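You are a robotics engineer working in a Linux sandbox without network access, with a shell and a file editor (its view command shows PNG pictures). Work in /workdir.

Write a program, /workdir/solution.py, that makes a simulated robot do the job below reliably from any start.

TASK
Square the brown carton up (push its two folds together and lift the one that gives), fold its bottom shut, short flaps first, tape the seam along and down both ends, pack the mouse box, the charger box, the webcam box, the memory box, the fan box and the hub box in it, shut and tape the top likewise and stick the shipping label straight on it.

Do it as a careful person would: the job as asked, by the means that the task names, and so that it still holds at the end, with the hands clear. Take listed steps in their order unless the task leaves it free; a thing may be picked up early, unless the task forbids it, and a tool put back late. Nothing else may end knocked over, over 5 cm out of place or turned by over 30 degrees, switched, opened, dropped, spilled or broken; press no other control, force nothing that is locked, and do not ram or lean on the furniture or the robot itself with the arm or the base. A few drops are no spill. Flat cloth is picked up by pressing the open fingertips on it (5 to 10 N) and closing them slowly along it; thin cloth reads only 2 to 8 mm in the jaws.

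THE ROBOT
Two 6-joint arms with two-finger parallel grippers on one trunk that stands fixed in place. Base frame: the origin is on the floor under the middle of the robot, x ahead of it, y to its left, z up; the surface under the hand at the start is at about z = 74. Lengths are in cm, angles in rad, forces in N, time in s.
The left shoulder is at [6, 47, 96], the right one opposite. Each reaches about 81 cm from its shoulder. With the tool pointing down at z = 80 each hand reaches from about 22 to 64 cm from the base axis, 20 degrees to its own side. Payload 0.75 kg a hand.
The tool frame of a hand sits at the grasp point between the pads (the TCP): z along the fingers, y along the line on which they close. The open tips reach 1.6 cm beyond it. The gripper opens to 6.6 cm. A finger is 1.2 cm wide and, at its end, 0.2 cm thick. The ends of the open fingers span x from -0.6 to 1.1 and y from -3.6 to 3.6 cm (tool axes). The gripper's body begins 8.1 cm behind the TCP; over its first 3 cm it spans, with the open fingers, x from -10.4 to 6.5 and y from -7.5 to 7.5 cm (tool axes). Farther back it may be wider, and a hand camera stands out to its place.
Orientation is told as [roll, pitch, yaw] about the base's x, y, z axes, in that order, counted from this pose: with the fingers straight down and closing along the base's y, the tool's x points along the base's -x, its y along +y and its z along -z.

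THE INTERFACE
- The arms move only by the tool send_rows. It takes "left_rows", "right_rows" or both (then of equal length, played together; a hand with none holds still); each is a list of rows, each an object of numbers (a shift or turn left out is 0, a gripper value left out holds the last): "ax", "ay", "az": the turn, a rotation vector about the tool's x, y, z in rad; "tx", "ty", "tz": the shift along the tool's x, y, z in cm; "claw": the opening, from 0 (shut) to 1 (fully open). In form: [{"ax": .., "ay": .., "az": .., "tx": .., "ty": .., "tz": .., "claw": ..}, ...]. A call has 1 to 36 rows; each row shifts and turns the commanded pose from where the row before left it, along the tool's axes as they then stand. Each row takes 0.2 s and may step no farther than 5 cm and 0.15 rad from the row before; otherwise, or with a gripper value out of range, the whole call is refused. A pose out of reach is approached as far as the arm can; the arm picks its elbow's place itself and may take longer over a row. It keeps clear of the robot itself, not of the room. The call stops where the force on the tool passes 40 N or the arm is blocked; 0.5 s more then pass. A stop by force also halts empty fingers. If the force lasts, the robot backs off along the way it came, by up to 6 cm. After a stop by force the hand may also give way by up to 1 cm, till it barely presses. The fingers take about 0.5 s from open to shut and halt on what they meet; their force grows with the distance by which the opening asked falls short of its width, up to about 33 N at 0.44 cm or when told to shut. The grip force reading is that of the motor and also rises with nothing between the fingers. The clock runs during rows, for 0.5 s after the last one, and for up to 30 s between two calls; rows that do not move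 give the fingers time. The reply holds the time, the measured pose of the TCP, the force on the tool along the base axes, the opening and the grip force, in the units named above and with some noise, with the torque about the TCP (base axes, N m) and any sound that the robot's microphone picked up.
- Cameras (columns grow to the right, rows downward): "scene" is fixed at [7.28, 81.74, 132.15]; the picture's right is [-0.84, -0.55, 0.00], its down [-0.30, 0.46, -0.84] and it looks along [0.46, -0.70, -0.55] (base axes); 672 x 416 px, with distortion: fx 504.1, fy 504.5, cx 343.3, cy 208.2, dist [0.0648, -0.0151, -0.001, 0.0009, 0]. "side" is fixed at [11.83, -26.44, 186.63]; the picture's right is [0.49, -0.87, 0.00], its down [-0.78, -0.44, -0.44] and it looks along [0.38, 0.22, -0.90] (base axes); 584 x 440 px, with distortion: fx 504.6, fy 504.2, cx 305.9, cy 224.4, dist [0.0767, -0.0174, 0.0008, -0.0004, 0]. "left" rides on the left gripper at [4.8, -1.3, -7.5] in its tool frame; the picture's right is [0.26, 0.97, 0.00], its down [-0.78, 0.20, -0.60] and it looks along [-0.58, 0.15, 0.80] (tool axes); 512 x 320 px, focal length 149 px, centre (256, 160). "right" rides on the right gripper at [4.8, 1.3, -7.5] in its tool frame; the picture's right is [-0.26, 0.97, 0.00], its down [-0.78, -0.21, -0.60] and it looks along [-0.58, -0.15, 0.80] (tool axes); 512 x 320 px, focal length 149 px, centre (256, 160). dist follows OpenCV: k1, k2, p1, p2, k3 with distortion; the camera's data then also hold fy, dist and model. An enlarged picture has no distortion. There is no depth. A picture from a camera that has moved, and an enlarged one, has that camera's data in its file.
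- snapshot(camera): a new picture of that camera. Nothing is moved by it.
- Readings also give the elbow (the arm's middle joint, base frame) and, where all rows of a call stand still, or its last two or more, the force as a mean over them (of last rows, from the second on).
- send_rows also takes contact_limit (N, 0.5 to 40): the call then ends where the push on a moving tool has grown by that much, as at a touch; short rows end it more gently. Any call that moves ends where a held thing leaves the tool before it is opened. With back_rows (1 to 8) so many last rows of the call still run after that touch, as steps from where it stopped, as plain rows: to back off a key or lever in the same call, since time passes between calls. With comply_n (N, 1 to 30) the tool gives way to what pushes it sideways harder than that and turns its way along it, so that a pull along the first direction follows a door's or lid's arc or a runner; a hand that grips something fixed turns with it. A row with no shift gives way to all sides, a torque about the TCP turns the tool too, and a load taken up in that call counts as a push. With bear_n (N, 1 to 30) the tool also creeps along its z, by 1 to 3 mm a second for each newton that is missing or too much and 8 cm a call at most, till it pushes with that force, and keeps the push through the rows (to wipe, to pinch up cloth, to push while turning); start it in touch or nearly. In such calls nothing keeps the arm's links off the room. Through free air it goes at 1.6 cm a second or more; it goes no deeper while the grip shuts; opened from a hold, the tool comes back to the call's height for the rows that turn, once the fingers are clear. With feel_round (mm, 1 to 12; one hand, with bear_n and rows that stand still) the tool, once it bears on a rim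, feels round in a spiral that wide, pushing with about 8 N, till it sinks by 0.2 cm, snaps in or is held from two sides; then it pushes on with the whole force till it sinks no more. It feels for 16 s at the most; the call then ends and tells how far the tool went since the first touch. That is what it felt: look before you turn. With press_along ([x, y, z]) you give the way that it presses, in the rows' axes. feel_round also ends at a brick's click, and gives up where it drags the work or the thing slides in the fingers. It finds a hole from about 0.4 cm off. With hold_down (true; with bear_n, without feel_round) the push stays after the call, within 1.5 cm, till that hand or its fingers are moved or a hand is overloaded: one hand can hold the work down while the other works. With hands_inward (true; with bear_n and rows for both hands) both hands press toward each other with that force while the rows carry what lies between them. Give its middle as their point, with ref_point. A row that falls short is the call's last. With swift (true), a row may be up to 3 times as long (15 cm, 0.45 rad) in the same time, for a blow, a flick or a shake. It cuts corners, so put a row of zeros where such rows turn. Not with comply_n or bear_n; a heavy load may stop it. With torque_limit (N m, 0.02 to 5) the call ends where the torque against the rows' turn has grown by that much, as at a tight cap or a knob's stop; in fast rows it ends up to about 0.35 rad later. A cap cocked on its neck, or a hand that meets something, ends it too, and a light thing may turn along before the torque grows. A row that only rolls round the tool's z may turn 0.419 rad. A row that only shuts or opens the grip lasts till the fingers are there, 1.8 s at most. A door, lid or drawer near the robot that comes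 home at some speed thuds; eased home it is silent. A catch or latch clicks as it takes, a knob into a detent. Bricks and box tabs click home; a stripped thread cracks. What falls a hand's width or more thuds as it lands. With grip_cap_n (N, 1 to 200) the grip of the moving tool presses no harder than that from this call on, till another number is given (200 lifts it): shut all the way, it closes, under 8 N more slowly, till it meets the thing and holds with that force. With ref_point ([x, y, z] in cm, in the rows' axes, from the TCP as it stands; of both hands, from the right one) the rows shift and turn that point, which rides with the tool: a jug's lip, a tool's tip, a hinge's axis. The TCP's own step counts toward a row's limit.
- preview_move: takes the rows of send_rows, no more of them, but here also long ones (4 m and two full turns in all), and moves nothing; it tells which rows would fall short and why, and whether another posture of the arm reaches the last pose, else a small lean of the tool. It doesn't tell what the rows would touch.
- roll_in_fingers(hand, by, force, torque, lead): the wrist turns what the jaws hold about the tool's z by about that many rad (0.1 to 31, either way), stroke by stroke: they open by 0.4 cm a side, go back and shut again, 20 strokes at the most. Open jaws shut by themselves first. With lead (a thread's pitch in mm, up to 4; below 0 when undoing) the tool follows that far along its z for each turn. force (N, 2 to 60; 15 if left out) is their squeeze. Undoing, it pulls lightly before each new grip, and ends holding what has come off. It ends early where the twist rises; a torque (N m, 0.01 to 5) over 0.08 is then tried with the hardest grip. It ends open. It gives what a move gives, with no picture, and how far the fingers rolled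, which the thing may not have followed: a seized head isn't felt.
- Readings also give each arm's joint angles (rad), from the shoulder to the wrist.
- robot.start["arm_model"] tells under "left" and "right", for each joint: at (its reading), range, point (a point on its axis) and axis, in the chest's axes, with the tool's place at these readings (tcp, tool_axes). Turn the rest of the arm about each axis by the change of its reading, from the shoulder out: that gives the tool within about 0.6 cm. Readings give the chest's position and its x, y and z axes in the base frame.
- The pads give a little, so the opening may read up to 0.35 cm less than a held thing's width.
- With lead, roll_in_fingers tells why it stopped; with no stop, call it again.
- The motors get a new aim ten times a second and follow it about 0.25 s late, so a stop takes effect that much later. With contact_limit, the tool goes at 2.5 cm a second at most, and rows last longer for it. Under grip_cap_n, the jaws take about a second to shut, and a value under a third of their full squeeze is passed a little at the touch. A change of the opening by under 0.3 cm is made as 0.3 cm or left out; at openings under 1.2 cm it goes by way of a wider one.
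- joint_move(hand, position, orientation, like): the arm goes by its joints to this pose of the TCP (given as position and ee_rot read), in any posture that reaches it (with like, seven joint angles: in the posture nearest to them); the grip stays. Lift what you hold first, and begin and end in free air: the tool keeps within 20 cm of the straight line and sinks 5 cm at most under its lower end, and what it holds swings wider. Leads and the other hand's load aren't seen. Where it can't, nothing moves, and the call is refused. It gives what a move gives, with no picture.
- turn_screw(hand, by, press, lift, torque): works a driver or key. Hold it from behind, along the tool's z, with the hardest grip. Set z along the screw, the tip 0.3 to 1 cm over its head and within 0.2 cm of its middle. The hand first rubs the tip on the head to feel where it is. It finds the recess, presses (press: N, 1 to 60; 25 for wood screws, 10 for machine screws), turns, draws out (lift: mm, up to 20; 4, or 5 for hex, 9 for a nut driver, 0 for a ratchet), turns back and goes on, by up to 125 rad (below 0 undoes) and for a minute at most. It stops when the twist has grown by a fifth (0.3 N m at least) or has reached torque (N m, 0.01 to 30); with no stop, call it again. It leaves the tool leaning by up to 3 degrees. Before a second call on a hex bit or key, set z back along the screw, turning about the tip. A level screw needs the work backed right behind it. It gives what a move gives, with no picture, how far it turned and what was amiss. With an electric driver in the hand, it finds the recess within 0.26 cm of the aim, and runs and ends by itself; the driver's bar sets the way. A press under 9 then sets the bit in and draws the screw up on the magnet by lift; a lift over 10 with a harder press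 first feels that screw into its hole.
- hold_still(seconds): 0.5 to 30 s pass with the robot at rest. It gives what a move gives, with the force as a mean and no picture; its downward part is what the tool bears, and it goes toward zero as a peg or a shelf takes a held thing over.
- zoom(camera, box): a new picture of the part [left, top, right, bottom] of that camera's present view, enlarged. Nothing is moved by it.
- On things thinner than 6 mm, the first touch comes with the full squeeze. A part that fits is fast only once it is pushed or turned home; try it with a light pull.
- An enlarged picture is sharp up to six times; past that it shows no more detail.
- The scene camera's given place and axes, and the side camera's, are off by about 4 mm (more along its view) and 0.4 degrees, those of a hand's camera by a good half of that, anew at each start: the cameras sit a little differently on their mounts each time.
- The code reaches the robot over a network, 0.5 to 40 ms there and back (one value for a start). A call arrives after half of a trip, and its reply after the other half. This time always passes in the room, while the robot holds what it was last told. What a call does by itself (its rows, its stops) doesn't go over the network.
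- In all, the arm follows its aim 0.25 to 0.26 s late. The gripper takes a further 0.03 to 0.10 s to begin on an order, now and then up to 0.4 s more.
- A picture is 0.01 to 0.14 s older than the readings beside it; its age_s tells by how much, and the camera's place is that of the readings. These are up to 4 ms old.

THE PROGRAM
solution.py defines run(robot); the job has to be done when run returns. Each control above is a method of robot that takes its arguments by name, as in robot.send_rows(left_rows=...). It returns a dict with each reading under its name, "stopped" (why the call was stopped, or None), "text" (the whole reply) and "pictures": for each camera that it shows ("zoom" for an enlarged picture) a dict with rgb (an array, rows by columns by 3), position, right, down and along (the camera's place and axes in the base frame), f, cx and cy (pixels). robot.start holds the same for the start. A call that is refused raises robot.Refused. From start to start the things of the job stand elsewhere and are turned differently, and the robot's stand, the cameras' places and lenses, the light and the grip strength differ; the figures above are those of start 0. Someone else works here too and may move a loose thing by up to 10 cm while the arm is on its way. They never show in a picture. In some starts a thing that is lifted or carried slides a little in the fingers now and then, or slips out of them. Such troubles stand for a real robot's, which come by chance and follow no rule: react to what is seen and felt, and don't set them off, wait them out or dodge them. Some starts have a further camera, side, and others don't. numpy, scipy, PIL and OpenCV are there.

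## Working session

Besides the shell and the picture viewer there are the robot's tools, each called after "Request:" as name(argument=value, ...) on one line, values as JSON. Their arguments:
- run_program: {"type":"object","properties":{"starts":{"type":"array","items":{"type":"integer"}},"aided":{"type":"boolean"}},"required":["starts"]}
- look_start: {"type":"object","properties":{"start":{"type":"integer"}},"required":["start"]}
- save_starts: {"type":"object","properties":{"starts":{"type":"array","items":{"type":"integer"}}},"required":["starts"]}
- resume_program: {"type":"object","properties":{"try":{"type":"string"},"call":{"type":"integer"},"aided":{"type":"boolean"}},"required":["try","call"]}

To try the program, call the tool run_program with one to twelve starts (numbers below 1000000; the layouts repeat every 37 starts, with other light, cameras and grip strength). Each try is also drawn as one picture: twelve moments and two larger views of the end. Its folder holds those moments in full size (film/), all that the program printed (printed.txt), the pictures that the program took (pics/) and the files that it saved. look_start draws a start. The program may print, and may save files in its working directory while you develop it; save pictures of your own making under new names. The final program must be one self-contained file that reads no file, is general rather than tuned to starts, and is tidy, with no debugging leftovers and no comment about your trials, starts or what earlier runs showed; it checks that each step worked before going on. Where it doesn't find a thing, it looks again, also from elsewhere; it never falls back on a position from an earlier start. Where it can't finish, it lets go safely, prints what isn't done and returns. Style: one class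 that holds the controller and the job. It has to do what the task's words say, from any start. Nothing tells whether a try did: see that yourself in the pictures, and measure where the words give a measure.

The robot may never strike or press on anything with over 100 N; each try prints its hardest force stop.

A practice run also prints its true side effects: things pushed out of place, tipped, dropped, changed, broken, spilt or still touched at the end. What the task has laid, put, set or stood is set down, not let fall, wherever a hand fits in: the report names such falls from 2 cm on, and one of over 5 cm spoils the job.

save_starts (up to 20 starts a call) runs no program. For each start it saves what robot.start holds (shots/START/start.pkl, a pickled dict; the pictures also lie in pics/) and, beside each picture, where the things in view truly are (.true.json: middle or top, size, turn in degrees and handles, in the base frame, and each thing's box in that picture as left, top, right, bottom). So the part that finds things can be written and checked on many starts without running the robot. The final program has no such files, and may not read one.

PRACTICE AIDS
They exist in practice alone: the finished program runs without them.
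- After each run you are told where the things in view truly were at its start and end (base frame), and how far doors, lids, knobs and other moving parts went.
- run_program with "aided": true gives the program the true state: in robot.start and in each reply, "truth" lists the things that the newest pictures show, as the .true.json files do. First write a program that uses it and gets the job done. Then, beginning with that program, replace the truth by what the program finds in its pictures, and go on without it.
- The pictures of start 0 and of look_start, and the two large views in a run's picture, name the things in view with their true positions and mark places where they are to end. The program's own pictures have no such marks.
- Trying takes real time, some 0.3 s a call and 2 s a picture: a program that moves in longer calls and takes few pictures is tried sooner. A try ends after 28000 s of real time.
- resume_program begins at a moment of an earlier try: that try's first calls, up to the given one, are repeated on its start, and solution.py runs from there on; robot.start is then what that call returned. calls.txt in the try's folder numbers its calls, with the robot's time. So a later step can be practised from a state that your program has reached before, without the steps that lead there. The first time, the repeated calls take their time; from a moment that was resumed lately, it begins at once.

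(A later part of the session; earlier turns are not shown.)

```bash
cd /workdir && cat p/g_job.py
```

```text
    # ------------------------------------------------------------ the boxes

    def lay_out_work(self):
        """Chooses the places where the carton is opened, stood up, taped and packed, clear of the tape gun.

        If the gun lies so far to the left that the arm could not hold it out over the carton, it is to move over a little.
        """
        gun, feeder = self.things['gun'], solids_of(self.things['feeder'])
        solids = solids_of(gun)
        edge = corners(solids)[..., 1].max()
        shift = np.clip(edge + 16, 0, min(3.8, gap_between(lattice(solids, 1), feeder) - 1)) if edge > -14.5 else 0
        self.gun_home, edge = shifted(gun.pose, -shift * ACROSS), edge - shift
        self.stand_place, self.tape_place = vec(38.3, max(0, edge + 16), 0), vec(37.6, max(-6, edge + 10), 0)
        self.packing_place = vec(37.5, np.clip(edge + 24, 6, 9.5), 0)
        for y in max(9, edge + 31) + np.arange(10):
            self.flat_place = vec(44.3, y, TABLE), turn(UP * np.radians(-100))
            hand = hand_points(compose(self.flat_place, at_fold(-1, 28.5, .1, .55)), FULL_OPENING)
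            if gap_between(hand + shift * ACROSS, solids) > 1:
                break

    def work_room(self):
        """The room that the carton and the left hand need."""
        y = self.flat_place[0][1]
        return np.array([block((0, -90, 70), (110, max(27, y + 16), 99)), block((0, 0, 77), (110, y + 19, 99)),
                         block((28, 0, 78), (44, 47, 99))])

    def room_for(self, hand, pose, opening, others, spare=.8):
        """How much room the hand has at a box, up to 1 cm; below zero if it cannot get there with reach to spare."""
        farther = shifted(pose, spare * unit(pose[0] - SHOULDER[hand]))
        if self.posture(hand, [shifted(farther, 7 * UP), farther, pose]) is None:
            return -1
        points = hand_points(pose, opening)
        return min(1, gap_between(points, np.vstack([PLATFORM, others])), points[-len(BODY_POINTS):, 2].min() - TABLE - .5)

    def best_grasp(self, hand, name):
        """The cost, the pose in the box's axes and the opening of the best way to take a box."""
        item, size, others, best = self.things[name], BOXES[name], self.solids(name), (9, None, None)
        for lean, flip in itertools.product(LEANS, range(4)):
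            if awkwardness(lean) >= best[0]:
                break
            for shift in {0, -np.sign(lean[0]) * (size[flip % 2] / 2 - 1.6)}:
                way = gripping(size, flip, .5, shift, *lean)
                room = self.room_for(hand, compose(item.pose, way[0]), way[1], others) if way else -1
                cost = awkwardness(lean) + .02 * abs(shift) + 2 * (1 - room)
                if room > .1 and cost < best[0]:
                    best = cost, *way
        return best

    def packing_grasp(self, name, things):
        """The box's pose, turned so that it can be taken for packing, and how it is taken; None if it cannot."""
        plan, size, names = PACKING[name], BOXES[name], list(PACKING)
        grasp, opening = gripping(size, 2, plan.lift, plan.shift)
        others = np.vstack([solids_of(things[other]) for other in names[names.index(name) + 1:] + ['carton']])
        poses = [compose(things[name].pose, (0 * UP, turn(UP * SQUARE * flip))) for flip in range(0, 4, 1 if size[0] == size[1] else 2)]
        rooms = [self.room_for(LEFT, compose(pose, grasp), opening, others) for pose in poses]
        return (poses[np.argmax(rooms)], grasp, opening) if max(rooms) > .4 else None

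    def in_the_way(self, name):
        points = lattice(solids_of(self.things[name]), 2)
        return gap_between(points, self.work_room()) < 0 or not self.packing_grasp(name, self.things)

    def free_places(self, name):
        """Poses on the table where the box is out of the way and can be taken for packing."""
        size, found = BOXES[name], []
        others = np.vstack([self.solids(name), grown(self.work_room(), -.7)])
        places = grid(vec(46, 48, TABLE + size[2] / 2), 13.5, 18, 1.5).reshape(-1, 3)
        off_wood = np.clip(places[:, 1] + 6 - self.wood_end, 0, 6) * (3 if name == 'charger' else .3)
        for yaw in np.radians(np.arange(0, 180, 30)):
            points = lattice(solids_of(thing(name, 0 * UP, yaw)), 2.5)
            gaps = distances((places[:, None] + points).reshape(-1, 3), others).min(0).reshape(len(places), -1).min(1)
            costs = np.abs(gaps - 2.8) - .04 * np.minimum(places[:, 1], 54) + off_wood
            found += [(cost, place, yaw) for cost, gap, place in zip(costs, gaps, places) if gap > 1.5]
        settled = [other for other in BOXES if other != name and other in self.things and not self.in_the_way(other)]
        for _, place, yaw in sorted(found, key=lambda entry: entry[0]):
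            things = {**self.things, name: thing(name, place, yaw)}
            if all(self.packing_grasp(other, things) for other in [name] + settled):
                yield from ((place, turn(UP * angle)) for angle in (yaw, yaw + np.pi))

    def handover_places(self, name):
        """Poses on top of the flat carton where the left hand can take over a box from the right one."""
        carton = self.things['carton'].pose
        places = [compose(carton, (vec(u, v, 1.15 + BOXES[name][2] / 2), np.eye(3)))[0] for u in range(0, 17, 2) for v in (-4, 0, 4)]
        for place in sorted(places, key=lambda place: norm(place[:2] - (40, 4))):
            yield from ((place, turn(UP * yaw)) for yaw in np.radians(np.arange(0, 360, 30)))

    def take_box(self, hand, name, grasp, opening):
        frame = self.close_in(hand, name, grasp, opening, 3)
        if self.room_for(hand, compose(frame, grasp), opening, self.solids(name), 0) < -.1:
            raise RuntimeError(f'there is no room for the fingers at the {name} box')
        self.move({hand: [grasp]}, 6, frame)
        if norm(self.lag(hand)) > 1.2:
            raise RuntimeError(f'the fingers do not get round the {name} box')
        self.grip(hand, 0)
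        place, axes = compose(inverse(self.at(hand)), frame)
        across = np.abs(axes[1, :2]).argmax()
        if abs(self.width(hand) + .1 - BOXES[name][across]) > .45:
            raise RuntimeError(f'the {name} box is not in the fingers')
        aligned = turn(np.cross(axes[:, across], ACROSS * np.sign(axes[1, across]))) @ axes
        self.things[name].pose = compose(self.at(hand), (place * (1, 0, 1), aligned))
        self.hold(hand, name, 1.)
        self.move({hand: [shifted(self.aim(hand), 7 * UP)]}, 12)

    def set_box_down(self, hand):
        """Sets the held box down out of the way, or within the reach of the left hand."""
        name = self.arm[hand].held
        opening, others = min(FULL_OPENING, self.width(hand) + 1.5), self.solids(name)
        for place in self.free_places(name) if hand == LEFT else self.handover_places(name):
            pose = self.holding(hand, place)
            if self.room_for(hand, pose, opening, others) > .3:
                break
        else:
            raise RuntimeError(f'there is no free place for the {name} box')
        self.approach(hand, [shifted(pose, 7 * UP), pose])
        self.move({hand: [shifted(pose, 2 * UP)]}, 10)
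        self.settle(hand, within=.3)
        self.move({hand: [pose]}, 4)
        self.release(hand, opening)
        self.things[name].pose = place
        self.move({hand: [shifted(pose, 7 * UP)]}, 12)
        self.find(name, [hand])

    def move_box(self, names):
        """Moves the one of these boxes that is easiest to take."""
        for hand in HANDS:
            name, (_, grasp, opening) = min(((name, self.best_grasp(hand, name)) for name in names), key=lambda entry: entry[1][0])
            if grasp:
                self.park(*(other for other in HANDS if other != hand))
                self.take_box(hand, name, grasp, opening)
                return self.set_box_down(hand)
        raise RuntimeError(f'neither hand can take the {names[0]} box')

    def make_room(self):
        for _ in range(2 * len(BOXES)):
            names = [name for name in BOXES if self.in_the_way(name)]
            if not names:
                return self.slide_gun_home()
            self.move_box(names)
        raise RuntimeError('the boxes are still in the way')

    def pack(self, name):
        plan = PACKING[name]
        self.park(RIGHT)
        self.find(name)
        if not self.packing_grasp(name, self.things):
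            self.move_box([name])
        self.things[name].pose, grasp, opening = self.packing_grasp(name, self.things)
        self.take_box(LEFT, name, grasp, opening)
        carton, planned = self.things['carton'].pose, compose(packed(name), grasp)
        height = CARRYING_HEIGHT - carton[0][2]
        over = lifted(shifted(planned, plan.aside * ACROSS), height)
        entry = vec(over[0][0] / 2, 19, height), over[1]
        self.approach(LEFT, [entry, over, planned], carton)
        carton = self.find('carton', [LEFT]).pose
        self.move({LEFT: [over]}, 15, carton)
        self.gauge(LEFT, vec(.7, .05, .7, .02, .15, .02))
        slid = self.arm[LEFT].grasp[0] - inverse(grasp)[0]
        if norm(slid) > 1.2 or norm(turn_of(self.arm[LEFT].grasp[1] @ grasp[1])) > .2:
            raise RuntimeError(f'the {name} box has slid in the fingers')
        goal = shifted(planned, -planned[1] @ slid)
        above = shifted(goal, (5.6 if plan.aside else 4) * UP)
        self.move({LEFT: [shifted(above, plan.aside * ACROSS)]}, 10, carton)
        self.settle(LEFT, within=.15)
        self.move({LEFT: [above, goal]}, 4, carton)
        if self.lag(LEFT)[2] > 1.2:
            raise RuntimeError(f'the {name} box does not go down into the carton')
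        self.release(LEFT, self.width(LEFT) + .9)
        self.things[name].pose = compose(carton, (plan.place + (FLOOR + BOXES[name][2] / 2) * UP, turn(UP * heading(plan.way))))
        self.move({LEFT: [lifted(goal, height)]}, 10, carton)
        self.check_packed(name)
        del self.things[name]
        self.move({LEFT: [entry]}, 15, carton)

    def check_packed(self, name):
        item = self.things[name]
        match = self.spot(name, item, self.look(item.pose[0], 9, [LEFT]))
        if match:
            item.pose = match.pose

    # ------------------------------------------------------------ squaring the carton up

    def touch(self, hand, frames):
        """A pose of the fingertips on the flat carton that they can keep while it slides through these poses."""
        middle, along = (0, range(-8, 3, 2)) if hand == LEFT else (22, range(20, 25, 2))
        for u, v in sorted(itertools.product(along, range(-10, 11, 2)), key=lambda at: np.hypot(at[0] - middle, at[1])):
            for lean in 0, .1:
                pose = fingertips(vec(u, v, 1.1), mix(-UP, SIDE[hand] * AHEAD, lean), -ACROSS)
                run = [compose(frame, shifted(pose, rise * UP)) for frame in frames for rise in (5, 0)]
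                if min(place[0] for place, _ in run) > min(31, frames[0][0][0]) and self.posture(hand, run) is not None:
                    return pose
        return None

    def drag_carton(self):
        """Slides the flat carton, under the fingertips, to where both hands have room at its folds."""
        for _ in range(5):
            start, end = self.things['carton'].pose, self.flat_place
            askew = norm(turn_of(start[1] @ end[1].T)) > .08
            if norm(start[0] - end[0]) < 1.5 and not askew:
                return
            between = start[0] + (end[0] - start[0]) * ACROSS, start[1]
            ways = [(HANDS, [between, end]), (HANDS, [(start[0], end[1])]), ([LEFT], [between, (end[0] - 5 * AHEAD, start[1])])]
            for hands, frames in ways if askew else [([LEFT], [between, (end[0], start[1])])]:
                touches = {hand: self.touch(hand, [start] + frames) for hand in hands}
                if all(touches.values()):
                    break
            else:
                raise RuntimeError('the flat carton is out of reach')

            def at(rise, *frames):
                return {hand: [compose(frame, shifted(pose, rise * UP)) for frame in frames] for hand, pose in touches.items()}

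            start = self.hover('carton', {hand: [shifted(pose, 5 * UP), pose] for hand, pose in touches.items()}, 3)
            self.move(at(1.5, start), 10)
            self.move(at(-.7, start), 3)
            self.move(at(-.7, *frames), 4)
            self.move(at(5, frames[-1]), 4)
            self.things['carton'].pose = frames[-1]
            self.find('carton', hands)
        raise RuntimeError('the flat carton does not come along')

    def break_open(self):
        """Pushes the two folds together and lifts the right one."""
        self.drag_carton()
        frame = self.hover('carton', {LEFT: [at_fold(1, -12.5, 7, .35), at_fold(1, -11, .2, .35)],
                                      RIGHT: [at_fold(-1, 28.5, 7, .55), at_fold(-1, 28.5, .1, .55), under_wall(75)]}, FULL_OPENING)
        self.move({LEFT: [at_fold(1, -12.5, 1, .35)], RIGHT: [at_fold(-1, 28.5, 1, .55)]}, 8, frame)
        self.settle(*HANDS)
        self.move({LEFT: [at_fold(1, -12.3, .25, .35), at_fold(1, -11, .25, .35)],
                   RIGHT: [at_fold(-1, 28.3, .15, .55), at_fold(-1, 25.6, .15, .55)]}, 3, frame)
        self.move({RIGHT: [at_fold(-1, 25.3, 1.8, .55), at_fold(-1, 24.6, 3.6, .6), under_wall(18, 15.5, 2.1)]}, 2, frame)
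        rise = (25, 15, 1.9), (35, 14.5, 1.3), (45, 14, .9), (55, 14, .6), (65, 14, .6), (78, 14, .6)
        self.move({LEFT: [at_fold(1, -11, 1 + angle / 78, max(.35, np.radians(angle - 38))) for angle, _, _ in rise],
                   RIGHT: [under_wall(*step) for step in rise]}, 4, frame)
        frame = shifted(frame, min(0, self.stand_place[1] + 11 - frame[0][1]) * ACROSS)
        self.move({LEFT: [at_fold(1, -11, 2, .7)], RIGHT: [under_wall(*rise[-1])]}, 4, frame)
        self.wait(3)
        self.move({RIGHT: [under_wall(angle, 14) for angle in (60, 45, 30, 21)]}, 5, frame)
        self.move({LEFT: [at_fold(1, -14, 5, .6), at_fold(1, -16, 14, .5)]}, 10, frame)
        self.things['carton'].pose, self.things['carton'].angles[0] = frame, np.radians(58)
        if self.find('carton', HANDS, [0]).angles[0] > np.radians(78):
            raise RuntimeError('neither fold gives')

    def bend_past_square(self, push):
        """Pins the lying carton down, and holds its wall at this angle till the creases have set."""
        frame = self.hover('carton', {LEFT: [pinning(8, 3), pinning(0)]}, 0)
        self.move({LEFT: [pinning(4, 2), pinning(2)]}, 8, frame)
        self.settle(LEFT, within=.3)
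        self.move({LEFT: [pinning(-.2)]}, 3, frame)
        sweep = [under_wall(angle) for angle in np.linspace(80 - np.degrees(self.things['carton'].angles[0]), push, 16)]
        self.approach(RIGHT, sweep, frame, FULL_OPENING)
        self.move({RIGHT: sweep}, 8, frame)
        self.wait(6)
        self.move({RIGHT: [under_wall(angle) for angle in np.linspace(push, 60, 10)]}, 8, frame)
< truncated lines 253-406 >
...n'].angles[1:3] = np.radians(87)
        self.find('carton', HANDS, [1, 2])

    def shove_to_tape_place(self):
        self.park(RIGHT)
        frame = self.hover('carton', {LEFT: [shifted(shoving(12), 12 * UP), shoving(12), shoving(-10)]}, FULL_OPENING)
        end = vec(frame[0][0], self.tape_place[1], frame[0][2]), np.eye(3)
        self.move({LEFT: [shoving(12), shoving(1)]}, 10, frame)
        self.settle(LEFT)
        self.move({LEFT: [compose(frame, shoving(0)), compose(end, shoving(0))]}, 4)
        self.move({LEFT: [shoving(12), shifted(shoving(12), 12 * UP)]}, 10, end)
        self.things['carton'].pose = end
        self.find('carton', [LEFT])

    # ------------------------------------------------------------ tape and label

    def rearing_way(self, home):
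        """The way up from the gun's place that has most room and does not overtax the shoulder."""
        others = np.vstack([PLATFORM, self.solids('gun')])
        points = np.vstack([lattice(shape('gun', ())[0], 3), hand_points(AT_HANDLE, 2)])
        hanging = compose((self.tape_place + vec(0, -20, 93), np.eye(3)), rolling(9, 0, 10))

        def way_along(pull):
            """It swings no more than the wrist needs."""
            way, swing = [home], 0
            for share, rise in (.2, 0), (.4, 0), (.6, 0), (.8, 0), (1, 0), (1, 4), (1, 9):
                for swing in np.arange(swing, 2, .1):
                    pose = compose(home, reared(share * pull + rise * UP, 1.1 * share + .015 * rise, swing))
                    if backward(RIGHT, compose(pose, AT_HANDLE), self.error[RIGHT], margin=.1) is not None:
                        break
                way.append(pose)
            return way + [hanging]

        def merit(way):
            tools = [compose(pose, AT_HANDLE) for pose in way]
            if self.posture(RIGHT, tools) is None:
                return -99
            levers = [norm((np.array([place - WRIST_TO_TOOL * axes[:, 2], place]) - SHOULDER[RIGHT])[:, :2]) for place, axes in tools]
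            room = min(gap_between(place + points @ axes.T, others) for place, axes in filled(way)[2:])
            return min(room, 2) - .3 * max(0, np.max(np.dot(levers, (1.53, .85))) - 125)

        return max((way_along(-length * mix(AHEAD, ACROSS, angle)) for length in (14, 18, 22, 26, 30) for angle in (0, .15, -.15, .3, .45)), key=merit)

    def grip_gun(self, load):
        left_at = self.things['gun'].pose
        frame = self.close_in(RIGHT, 'gun', AT_HANDLE, 4.6, 5)
        if norm(frame[0] - left_at[0]) > 2.5:
            self.gun_home = frame
        self.move({RIGHT: [AT_HANDLE]}, 6, frame)
        self.settle(RIGHT, within=.3)
        self.grip(RIGHT, 0)
        self.handle_width = self.width(RIGHT)
        if abs(self.handle_width - 2.1) > .3:
            raise RuntimeError('the tape gun is not in the fingers')
        self.hold(RIGHT, 'gun', load)

    def let_go_of_gun(self):
        self.release(RIGHT, 4.6)
        self.things['gun'].pose = self.gun_home
        self.move({RIGHT: [shifted(self.aim(RIGHT), 12 * UP)]})
        self.find('gun', [RIGHT])

    def slide_gun_home(self):
        for _ in range(3):
            if apart(self.things['gun'].pose, self.gun_home) < 1:
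                return
            self.grip_gun(0)
            self.move_gun([self.gun_home], 4)
            self.let_go_of_gun()
        if apart(self.things['gun'].pose, self.gun_home) > 2:
            raise RuntimeError('the tape gun does not come to its place')

    def take_gun(self):
        """Takes the gun by its handle and rears it up, so that it hangs from the fingers."""
        self.grip_gun(4.4)
        self.move_gun(self.rearing_way(self.things['gun'].pose)[1:], 8)

    def move_gun(self, poses, speed, frame=(np.zeros(3), np.eye(3))):
        self.move({RIGHT: [self.holding(RIGHT, pose) for pose in poses]}, speed, frame)

    def gauge_gun(self, side=-1):
        """Looks how the gun sits. It has twisted away from the end that it last pressed on, by as much as the jaws have opened."""
        arm = self.arm[RIGHT]
        twist = np.interp(self.width(RIGHT) - self.handle_width, (0, .23, .45, .7, 1.1), np.radians((0, 10, 17, 24, 32)))
        arm.grasp = compose((0 * UP, turn(UP * (-side * twist - heading(-arm.grasp[1][:, 0])))), arm.grasp)
        self.things['gun'].pose = compose(self.at(RIGHT), arm.grasp)
        self.gauge(RIGHT, vec(1, .15, .5, .04, .12, .04))

    def put_gun_back(self):
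        way = self.rearing_way(self.gun_home)[::-1]
        self.move_gun(way[:1], 10)
        self.gauge_gun()
        self.move_gun(way, 8)
        self.let_go_of_gun()

    def roll(self, speed, *steps):
        """Moves the hanging gun along the seam, as little askew as the wrist allows."""
        frame = self.things['carton'].pose
        for skew in np.arange(.05, .2, .02):
            poses = [compose(frame, rolling(*step, skew)) for step in steps]
            if backward(RIGHT, self.holding(RIGHT, poses[-1]), self.error[RIGHT], margin=.13) is not None:
                break
        self.move_gun(poses, speed)

    def roller_height(self):
        return compose(self.things['gun'].pose, (ROLLER, np.eye(3)))[0][2] - self.things['carton'].pose[0][2] - LID

    def feel_roller(self):
        """While the roller bears on the lid, learns how far the gun has slid through the fingers."""
        arm = self.arm[RIGHT]
        arm.grasp = compose(arm.grasp, ((self.roller_height() - 1.2) * AHEAD, np.eye(3)))

    def tape_end(self, side, tilt, torque):
        """Rolls the tape up the far end (side 1) or down the near one.

        A straight grip gives way before the roller presses enough, so the hand turns on till the handle jams in it.
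        """
        heights = [-4.6, -1.25][::side]
        self.roll(6, (13.3 * side, -3.3 - .8 * side, tilt))
        self.settle(RIGHT, within=.35)
        free, inward = self.aim(RIGHT), -side * self.things['carton'].pose[1][:, 0]
        rest, twist = self.reading['right_torque'][1], 0
        self.move({RIGHT: [shifted(free, 1.4 * inward)]}, 5)
        for _ in range(3):
            rise = (self.aim(RIGHT)[0] - free[0]) * UP
            while (lacking := torque - side * (rest - self.reading['right_torque'][1])) > .06:
                twist += np.clip(.2 * lacking, .035, .15)
                if twist > .65:
                    raise RuntimeError('the roller finds no hold on the end of the carton')
                self.move({RIGHT: [compose(shifted(free, rise + (1.4 + twist) * inward), (0 * UP, turn(UP * side * twist)))]}, 5)
            self.gauge_gun(side)
            for height in heights:
                way = height - self.roller_height()
                self.move({RIGHT: [shifted(self.aim(RIGHT), (way + np.clip(way, -.2, .2)) * UP)]}, 1.2)
            if len(re.findall(r'\brip\b', self.reading['text'])) >= 2:
                break
            heights, torque = [height + .2 * np.sign(height + 2.5) for height in heights], torque + .1
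        self.move({RIGHT: [lifted(free, self.aim(RIGHT)[0][2] + 2.5 - side)]}, 6)
        self.gauge_gun(side)

    def check_tape(self):
        """Makes sure that the seam and both ends are more orange than the card beside them."""
        frame, solids = self.things['carton'].pose, self.solids()
        path = np.array([(side * 11.4, 0, LID - down) for side in (1, -1) for down in (1.2, 2.7, 4.3)]
                        + [(along, 0, LID + .1) for along in np.arange(-9.9, 10, 1.8)])
        points = frame[0] + (path[:, None] + np.outer((-1.2, 1.2, -5, 5), ACROSS)) @ frame[1].T
        eyes = [frame[0] + frame[1] @ (23, across, height) for across in (-8, -12, -16) for height in (9, 13)]
        self.park(LEFT)
        self.peer(RIGHT, eyes, points[1].mean(0))
        views = self.look(points[1].mean(0), 8, [RIGHT])
        self.park(RIGHT)
        excess = []
        for view in views + self.look(frame[0] + LID * UP, 14):
            seen = in_sight(view, points.reshape(-1, 3) + .5 * UP, solids).reshape(-1, 4).all(1)
            excess.append(seen * (sample(balanced(view)[1], project(view, points)) @ (.5, .5, -.5, -.5)))
        if np.max(excess, 0).min() < .1:
            raise RuntimeError('the tape does not run all along the seam and down both ends')

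    def tape_seam(self):
        """Runs the tape up the far end, along the seam and down the near end."""
        self.close_long_flaps()
        self.take_gun()
        self.roll(10, (13.3, 3, 10))
        self.gauge_gun()
        frame = self.find('carton').pose
        self.tape_end(1, 8, 1.1)
        self.roll(5, (13, 3, 10), (10, 3, 10))
        self.roll(2.5, (10, -.3, 10))
        self.feel_roller()
        self.roll(3, (10, -.6, 10), (5, -.6, 10))
        self.move({LEFT: [leaning(1, vec(-2, across, LID + rise)) for across, rise in ((-1.3, 1.5), (5.5, 1.5), (5.5, -2))]}, 7, frame)
        self.roll(4, (-10.7, -.6, 10))
        self.feel_roller()
        self.roll(3, (-11, 1.5, 10), (-14, 1.5, 15))
        self.roll(8, (-14, .5, 35))
        self.tape_end(-1, 60, .87)
        self.roll(6, (-16, -2, 40), (-17, 9, 20))
        self.move({LEFT: [leaning(1, vec(-2, 16, LID + 8))]}, 15, frame)
        self.move_gun([shifted(rolling(-8, 12, -40), -16 * ACROSS)], 15, frame)
        self.put_gun_back()
        self.slide_gun_home()
        self.find('carton')
        self.check_tape()

    def stick_label(self):
        """Peels the label off its feeder, lays it beside the tape from its far edge on, and presses it down."""
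        self.park(LEFT)
        nip, edge = -4.3 * AHEAD, vec(5.7, -4.05, LID)
        peel = [nip + vec(*step) for step in ((-4, 0, 7), (-3, 0, 0), (0, 0, 0), (0, 0, 1.1), (.7, 0, 3), (2.5, 0, 7), (4, 0, 13))]
        arc = (65, 15), (55, 12), (47, 9.8), (35, 9.8), (22, 9.7), (11.5, 9.5)
        lay = [edge + radius * mix(-AHEAD, UP, np.radians(angle)) for angle, radius in arc]
        feeder = self.things['feeder'].pose
        onward = compose(inverse(feeder), self.things['carton'].pose)

        def way(swing):
            return [at_label(point, swing) for point in peel] + [compose(onward, at_label(point, swing)) for point in lay]

        def merit(swing):
            """The hand needs room, and its wrist should not have to straighten."""
            run = [compose(feeder, pose) for pose in way(swing)]
            joints = self.posture(RIGHT, run)
            if joints is None:
                return -9
            bend = np.abs(self.track(RIGHT, filled(run), joints))[:, 4].min()
            return min(1.5, gap_between(hand_points(run[1], 3), np.vstack([PLATFORM, self.solids('feeder')]))) + min(1, 4 * bend)

        swing = max((-.5, .5, -.25, .25, -.75, .75, 0), key=merit)
        feeder = self.hover('feeder', {RIGHT: way(swing)}, 3)
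        peel, lay = ([at_label(point, swing) for point in points] for points in (peel, lay))
        self.move({RIGHT: peel[1:2]}, 10, feeder)
        self.settle(RIGHT)
        self.move({RIGHT: peel[2:3]}, 5, feeder)
        self.settle(RIGHT, within=.15)
        self.grip(RIGHT, 0)
        self.move({RIGHT: peel[3:]}, 3, feeder)
        frame = self.find('carton').pose
        self.move({RIGHT: lay[:2]}, 10, frame)
        self.settle(RIGHT, within=.15)
        self.move({RIGHT: lay[2:]}, 3, frame)
        self.grip(RIGHT, 1.3)
        self.move({RIGHT: [shifted(lay[-1], way) for way in (vec(-3, 0, .3), vec(-5, 0, 8))]}, 4, frame)
        dabs = [fingertips(edge + vec(along, 0, rise), mix(-UP, AHEAD, .5), -AHEAD)
                for along in np.linspace(-.7, -10.7, 9) for rise in (1, -.5, 1)]
        self.approach(RIGHT, [shifted(dabs[0], 4 * UP)] + dabs, frame, 4)
        self.move({RIGHT: dabs[:1]}, 8, frame)
        self.move({RIGHT: dabs[1:]}, 3, frame)
        self.move({RIGHT: [shifted(dabs[-1], 6 * UP)]}, 8, frame)
        self.park(RIGHT)
        self.check_label(edge - LABEL[0] / 2 * AHEAD)

    def check_label(self, place):
        carton = self.find('carton')
        carton.angles[1:] = SQUARE
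        place, axes = compose(carton.pose, (place, np.eye(3)))
        label = self.spot('label', thing('label', place, axes=axes), self.look(place, 11))
        if not label or norm(turn_of(label.pose[1] @ axes.T)) > .15:
            raise RuntimeError('the label does not lie straight on the carton')

    # ------------------------------------------------------------ the whole job

    def steps(self):
        return [('find the things', self.survey),
                ('make room', self.make_room),
                ('square the carton up', self.square_up),
                ('stand it up', self.stand_up),
                ('fold the short bottom flaps', self.fold_bottom_short_flaps),
                ('shut and tape the bottom', self.tape_seam),
                ('turn the carton over', self.turn_over),
                ('spread its long flaps', self.spread_long_flaps),
                *((f'pack the {name} box', functools.partial(self.pack, name)) for name in PACKING),
                ('fold the short top flaps', self.fold_top_short_flaps),
                ('push the carton to the tape gun', self.shove_to_tape_place),
                ('shut and tape the top', self.tape_seam),
                ('stick the label on', self.stick_label),
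                ('take the hands away', functools.partial(self.park, *HANDS))]

    def back_off(self, hand):
        """Draws the hand back from what it may touch."""
        pose = self.aim(hand)
        for way in 3 * UP - 5 * pose[1][:, 2], -5 * pose[1][:, 2], 5 * UP:
            if self.track(hand, straight(pose, shifted(pose, way), 4), self.arm[hand].wish):
                return self.move({hand: [shifted(pose, way)]}, 6)

    def recover(self):
        """Puts down what the hands hold, takes them away and looks at the things anew."""
        for hand in LEFT, RIGHT:
            name = self.arm[hand].held
            if name == 'gun' and self.width(hand) > 1.5:
                self.back_off(hand)
                self.put_gun_back()
            elif name in BOXES and self.width(hand) > 1.5:
                self.set_box_down(hand)
            else:
                self.release(hand, min(FULL_OPENING, self.width(hand) + 2))
                self.back_off(hand)
                self.back_off(hand)
        self.park(*HANDS)
        for name in list(self.things):
            self.find(name, loose=range(5))

    def attempt(self, *actions):
        """Whether the actions went through."""
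        try:
            for action in actions:
                action()
        except Exception as trouble:
            print('Trouble:', trouble)
            return False
        return True

    def work(self):
        steps = self.steps()
        for done, (_, step) in enumerate(steps):
            if not self.attempt(step) and not any(self.attempt(self.recover, step) for _ in range(RETRIES)):
                self.attempt(self.recover)
                return print('Not done:', '; '.join(title for title, _ in steps[done:]))


def run(robot):
    Packer(robot).work()
```

```bash
cd /workdir && sed -n 250,410p p/g_job.py
```

```text
        self.move({RIGHT: sweep}, 8, frame)
        self.wait(6)
        self.move({RIGHT: [under_wall(angle) for angle in np.linspace(push, 60, 10)]}, 8, frame)
        self.move({LEFT: [pinning(2), pinning(6, 3), pinning(20, 3)], RIGHT: [under_wall(55, radius) for radius in (14, 17, 22)]}, 8, frame)
        self.things['carton'].angles[0] = 0

    def square_up(self):
        if self.things['carton'].angles[0] > np.radians(78):
            self.break_open()
        push = 138.
        for _ in range(5):
            self.bend_past_square(push)
            carton = self.find('carton', [RIGHT], [0])
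            if carton.angles[0] < np.radians(2.5):
                place, axes = compose(carton.pose, lying_middle(carton.angles[0]))
                self.things['carton'] = thing('tube', place, 0, carton.angles, axes)
                return
            push += min(np.degrees(carton.angles[0]), 6)
        raise RuntimeError('the carton does not stay square')

    # ------------------------------------------------------------ folding

    def pinch(self, hand):
        """Takes the tube by the flap of its left wall."""
        side = SIDE[hand]
        frame = self.hover('carton', {hand: [pinching(side, 5.5), pinching(side)]}, 5)
        self.move({hand: [pinching(side, 3)]}, 10, frame)
        self.settle(hand)
        self.move({hand: [pinching(side)]}, 6, frame)
        self.grip(hand, 0)
        if not .1 < self.width(hand) < .6:
            raise RuntimeError('the flap is not in the fingers')
        self.hold(hand, 'carton')

    def let_go_of_flap(self, hand):
        self.release(hand, 4.6)
        self.move({hand: [compose(self.aim(hand), (-6 * UP, np.eye(3)))]}, 10)

    def carry_tube(self, hand, poses):
        self.move({hand: [compose(pose, pinching(SIDE[hand])) for pose in poses[:-1]]}, 8)
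        self.move({hand: [compose(poses[-1], pinching(SIDE[hand]))]}, 4)

    def stand_up(self):
        self.park(LEFT)
        self.pinch(RIGHT)
        place, axes = self.things['carton'].pose
        standing = self.stand_place + (TABLE + REST_HEIGHT['tube'] + .1) * UP, turn(-UP * SQUARE)
        self.carry_tube(RIGHT, [(place + 4 * UP, axes), (at_height((place + standing[0]) / 2, 92), axes @ turn(-.5 * AHEAD)),
                                shifted(standing, 4 * UP), standing])
        self.let_go_of_flap(RIGHT)
        self.things['carton'].pose = shifted(standing, -.1 * UP)
        self.find('carton', [RIGHT], [0])

    def fold_short_flap(self, hand):
        """Bends a short flap of the tube in, so far that it stays shut, while the other hand holds the tube."""
        side, index = SIDE[hand], 2 if hand == LEFT else 1
        out = -side * AHEAD
        start = shifted(at_short_corner(side, 0, 6.8, 6.55), 1.5 * out)
        for push in 155, 160, 164:
            sweep = [at_short_corner(side, *step) for step in ((50, 6.3), (70, 5.5), (90,), (115,), (135,), (push,))]
            frame = self.things['carton'].pose
            self.approach(hand, [shifted(start, 6 * UP + 1.5 * out), start] + sweep, frame, 0)
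            self.move({hand: [start]}, 12, frame)
            self.settle(hand)
            self.move({hand: [at_short_corner(side, angle, 6.8, 6.55) for angle in (0, 25)]}, 3, frame)
            self.move({hand: sweep}, 8, frame)
            self.wait(12)
            self.move({hand: [at_short_corner(side, *step) for step in ((120,), (90,), (40,), (15, 12))]}, 10, frame)
            self.things['carton'].angles[index] = np.radians(87)
            if self.find('carton', [hand], [0, index]).angles[index] > np.radians(82):
                return
        raise RuntimeError('a short flap does not stay down')

    def fold_bottom_short_flaps(self):
        self.pinch(RIGHT)
        self.fold_short_flap(LEFT)
        self.let_go_of_flap(RIGHT)
        self.park(RIGHT)
        self.pinch(LEFT)
        self.fold_short_flap(RIGHT)
        self.park(RIGHT)
        place = self.things['carton'].pose[0]
        poses = [(place + 1.5 * UP, turn(UP * np.radians(yaw))) for yaw in (-90, -60, -30, 0)]
        end = at_height(self.tape_place, TABLE + REST_HEIGHT['tube']), poses[-1][1]
        self.carry_tube(LEFT, poses + [shifted(end, 1.5 * UP), end])
        self.let_go_of_flap(LEFT)
        self.things['carton'].pose = end
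        self.find('carton', [LEFT], [0])

    def close_long_flaps(self):
        """Folds the long flaps down from both sides; the left hand stays across the seam."""
        carton = self.things['carton']
        if carton.angles[3] < -.5:
            runs = {hand: [shifted(at_long_edge(side, -90), 3 * side * ACROSS + rise * UP) for rise in (9, 0)]
                    + [at_long_edge(side, angle) for angle in (-90, -75, -60, -45, -30, -15, 0)] for hand, side in SIDE.items()}
        else:
            runs = {hand: [shifted(behind_long_flap(side, 0, 5), vec(0, out * side, rise)) for out, rise in ((4, 8), (1.5, 0))]
                    for hand, side in SIDE.items()}
        angles = 5, 15, 30, 45, 60, 75, 90
        runs[LEFT] += [behind_long_flap(1, angle, 5 + angle / 90, angle / 120) for angle in angles]
        runs[RIGHT] += [behind_long_flap(-1, angle, 5 - angle / 200, angle / 50) for angle in angles]
        frame = self.hover('carton', runs, 0)
        self.move({hand: run[1:2] for hand, run in runs.items()}, 10, frame)
        self.settle(*HANDS)
        self.move({hand: run[2:] for hand, run in runs.items()}, 5.5, frame)
        self.move({LEFT: [behind_long_flap(1, 90, radius, .3) for radius in (7.5, 9.2)]}, 3, frame)
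        self.move({LEFT: [behind_long_flap(1, 90, 9.2, 2.3)], RIGHT: [behind_long_flap(-1, 90, 4.5, -1)]}, 3, frame)
        self.move({RIGHT: [behind_long_flap(-1, 90, -7.5, -8)]}, 15, frame)
        self.things['carton'].angles[1:] = SQUARE
        if self.find('carton', [RIGHT], [0, 3, 4]).angles[3:].min() < np.radians(80):
            raise RuntimeError('the long flaps do not shut')

    def clamp_and_turn(self, start, end, height):
        """Takes the carton between the fingertips of both hands and tips it a quarter turn toward the robot."""
        def both(*steps):
            return {hand: [clamping(side, *step) for step in steps] for hand, side in SIDE.items()}

        self.move(both((start, SQUARE, 2.5), (start, SQUARE, 1)))
        self.settle(*HANDS)
        self.move(both((start, SQUARE, -.6)), 3)
        self.move(both((at_height(start, height), SQUARE, -.6), (at_height(end, height), 0, -.6)), 8)
        self.move(both((end, 0, -.6)), 5)
        self.move(both((end, 0, 2)), 4)

    def turn_over(self):
        grip, crate = vec(2, 0, .7), at_height(self.packing_place, TABLE + REST_HEIGHT['crate'])
        frame = self.hover('carton', {hand: [clamping(side, grip + 10 * UP, SQUARE, 5), clamping(side, grip, SQUARE, 0), clamping(side, grip, 0, 0)]
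                                      for hand, side in SIDE.items()}, 5.3)
        halfway = at_height(crate - 2.5 * AHEAD, 87.2)
        self.clamp_and_turn(compose(frame, (grip, np.eye(3)))[0], halfway, 95)
        again = halfway + 3.9 * AHEAD
        self.move({hand: [clamping(side, again + rise * UP, roll, 2.5) for roll, rise in ((0, 3), (SQUARE, 3))] for hand, side in SIDE.items()})
        end = crate + vec(-2, 0, 3.3)
        self.clamp_and_turn(again, end, 92)
        self.move({hand: [clamping(side, end + 16 * UP, 0, 8)] for hand, side in SIDE.items()})
        self.things['carton'] = thing('crate', crate, 0, np.zeros(5))
        self.find('carton', HANDS)

    def bend_flaps(self, pose_at, angles, seconds, leave):
        """Bends two opposite flaps of the open carton with both hands, and holds them till they have set."""
        runs = {hand: [shifted(pose_at(side, angles[0]), 7 * UP)] + [pose_at(side, angle) for angle in angles] for hand, side in SIDE.items()}
        frame = self.hover('carton', runs, 0)
        self.move({hand: run[1:2] for hand, run in runs.items()}, 12, frame)
        self.settle(*HANDS)
        self.move({hand: run[2:] for hand, run in runs.items()}, 6, frame)
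        self.wait(seconds)
        self.move({hand: [pose_at(side, angle) for angle in leave] + [shifted(pose_at(side, leave[-1] * .75), 8 * UP)]
                   for hand, side in SIDE.items()}, 8, frame)

    def spread_long_flaps(self):
        self.bend_flaps(inside_long_flap, np.linspace(15, -150, 12), 4, (-110, -85, -60))
        self.things['carton'].angles[3:] = -SQUARE
        self.find('carton', HANDS, [3, 4])

    def fold_top_short_flaps(self):
        self.bend_flaps(at_short_middle, np.linspace(-15, 149, 9), 15, (85, 60))
        self.things['carton'].angles[1:3] = np.radians(87)
        self.find('carton', HANDS, [1, 2])

    def shove_to_tape_place(self):
        self.park(RIGHT)
```

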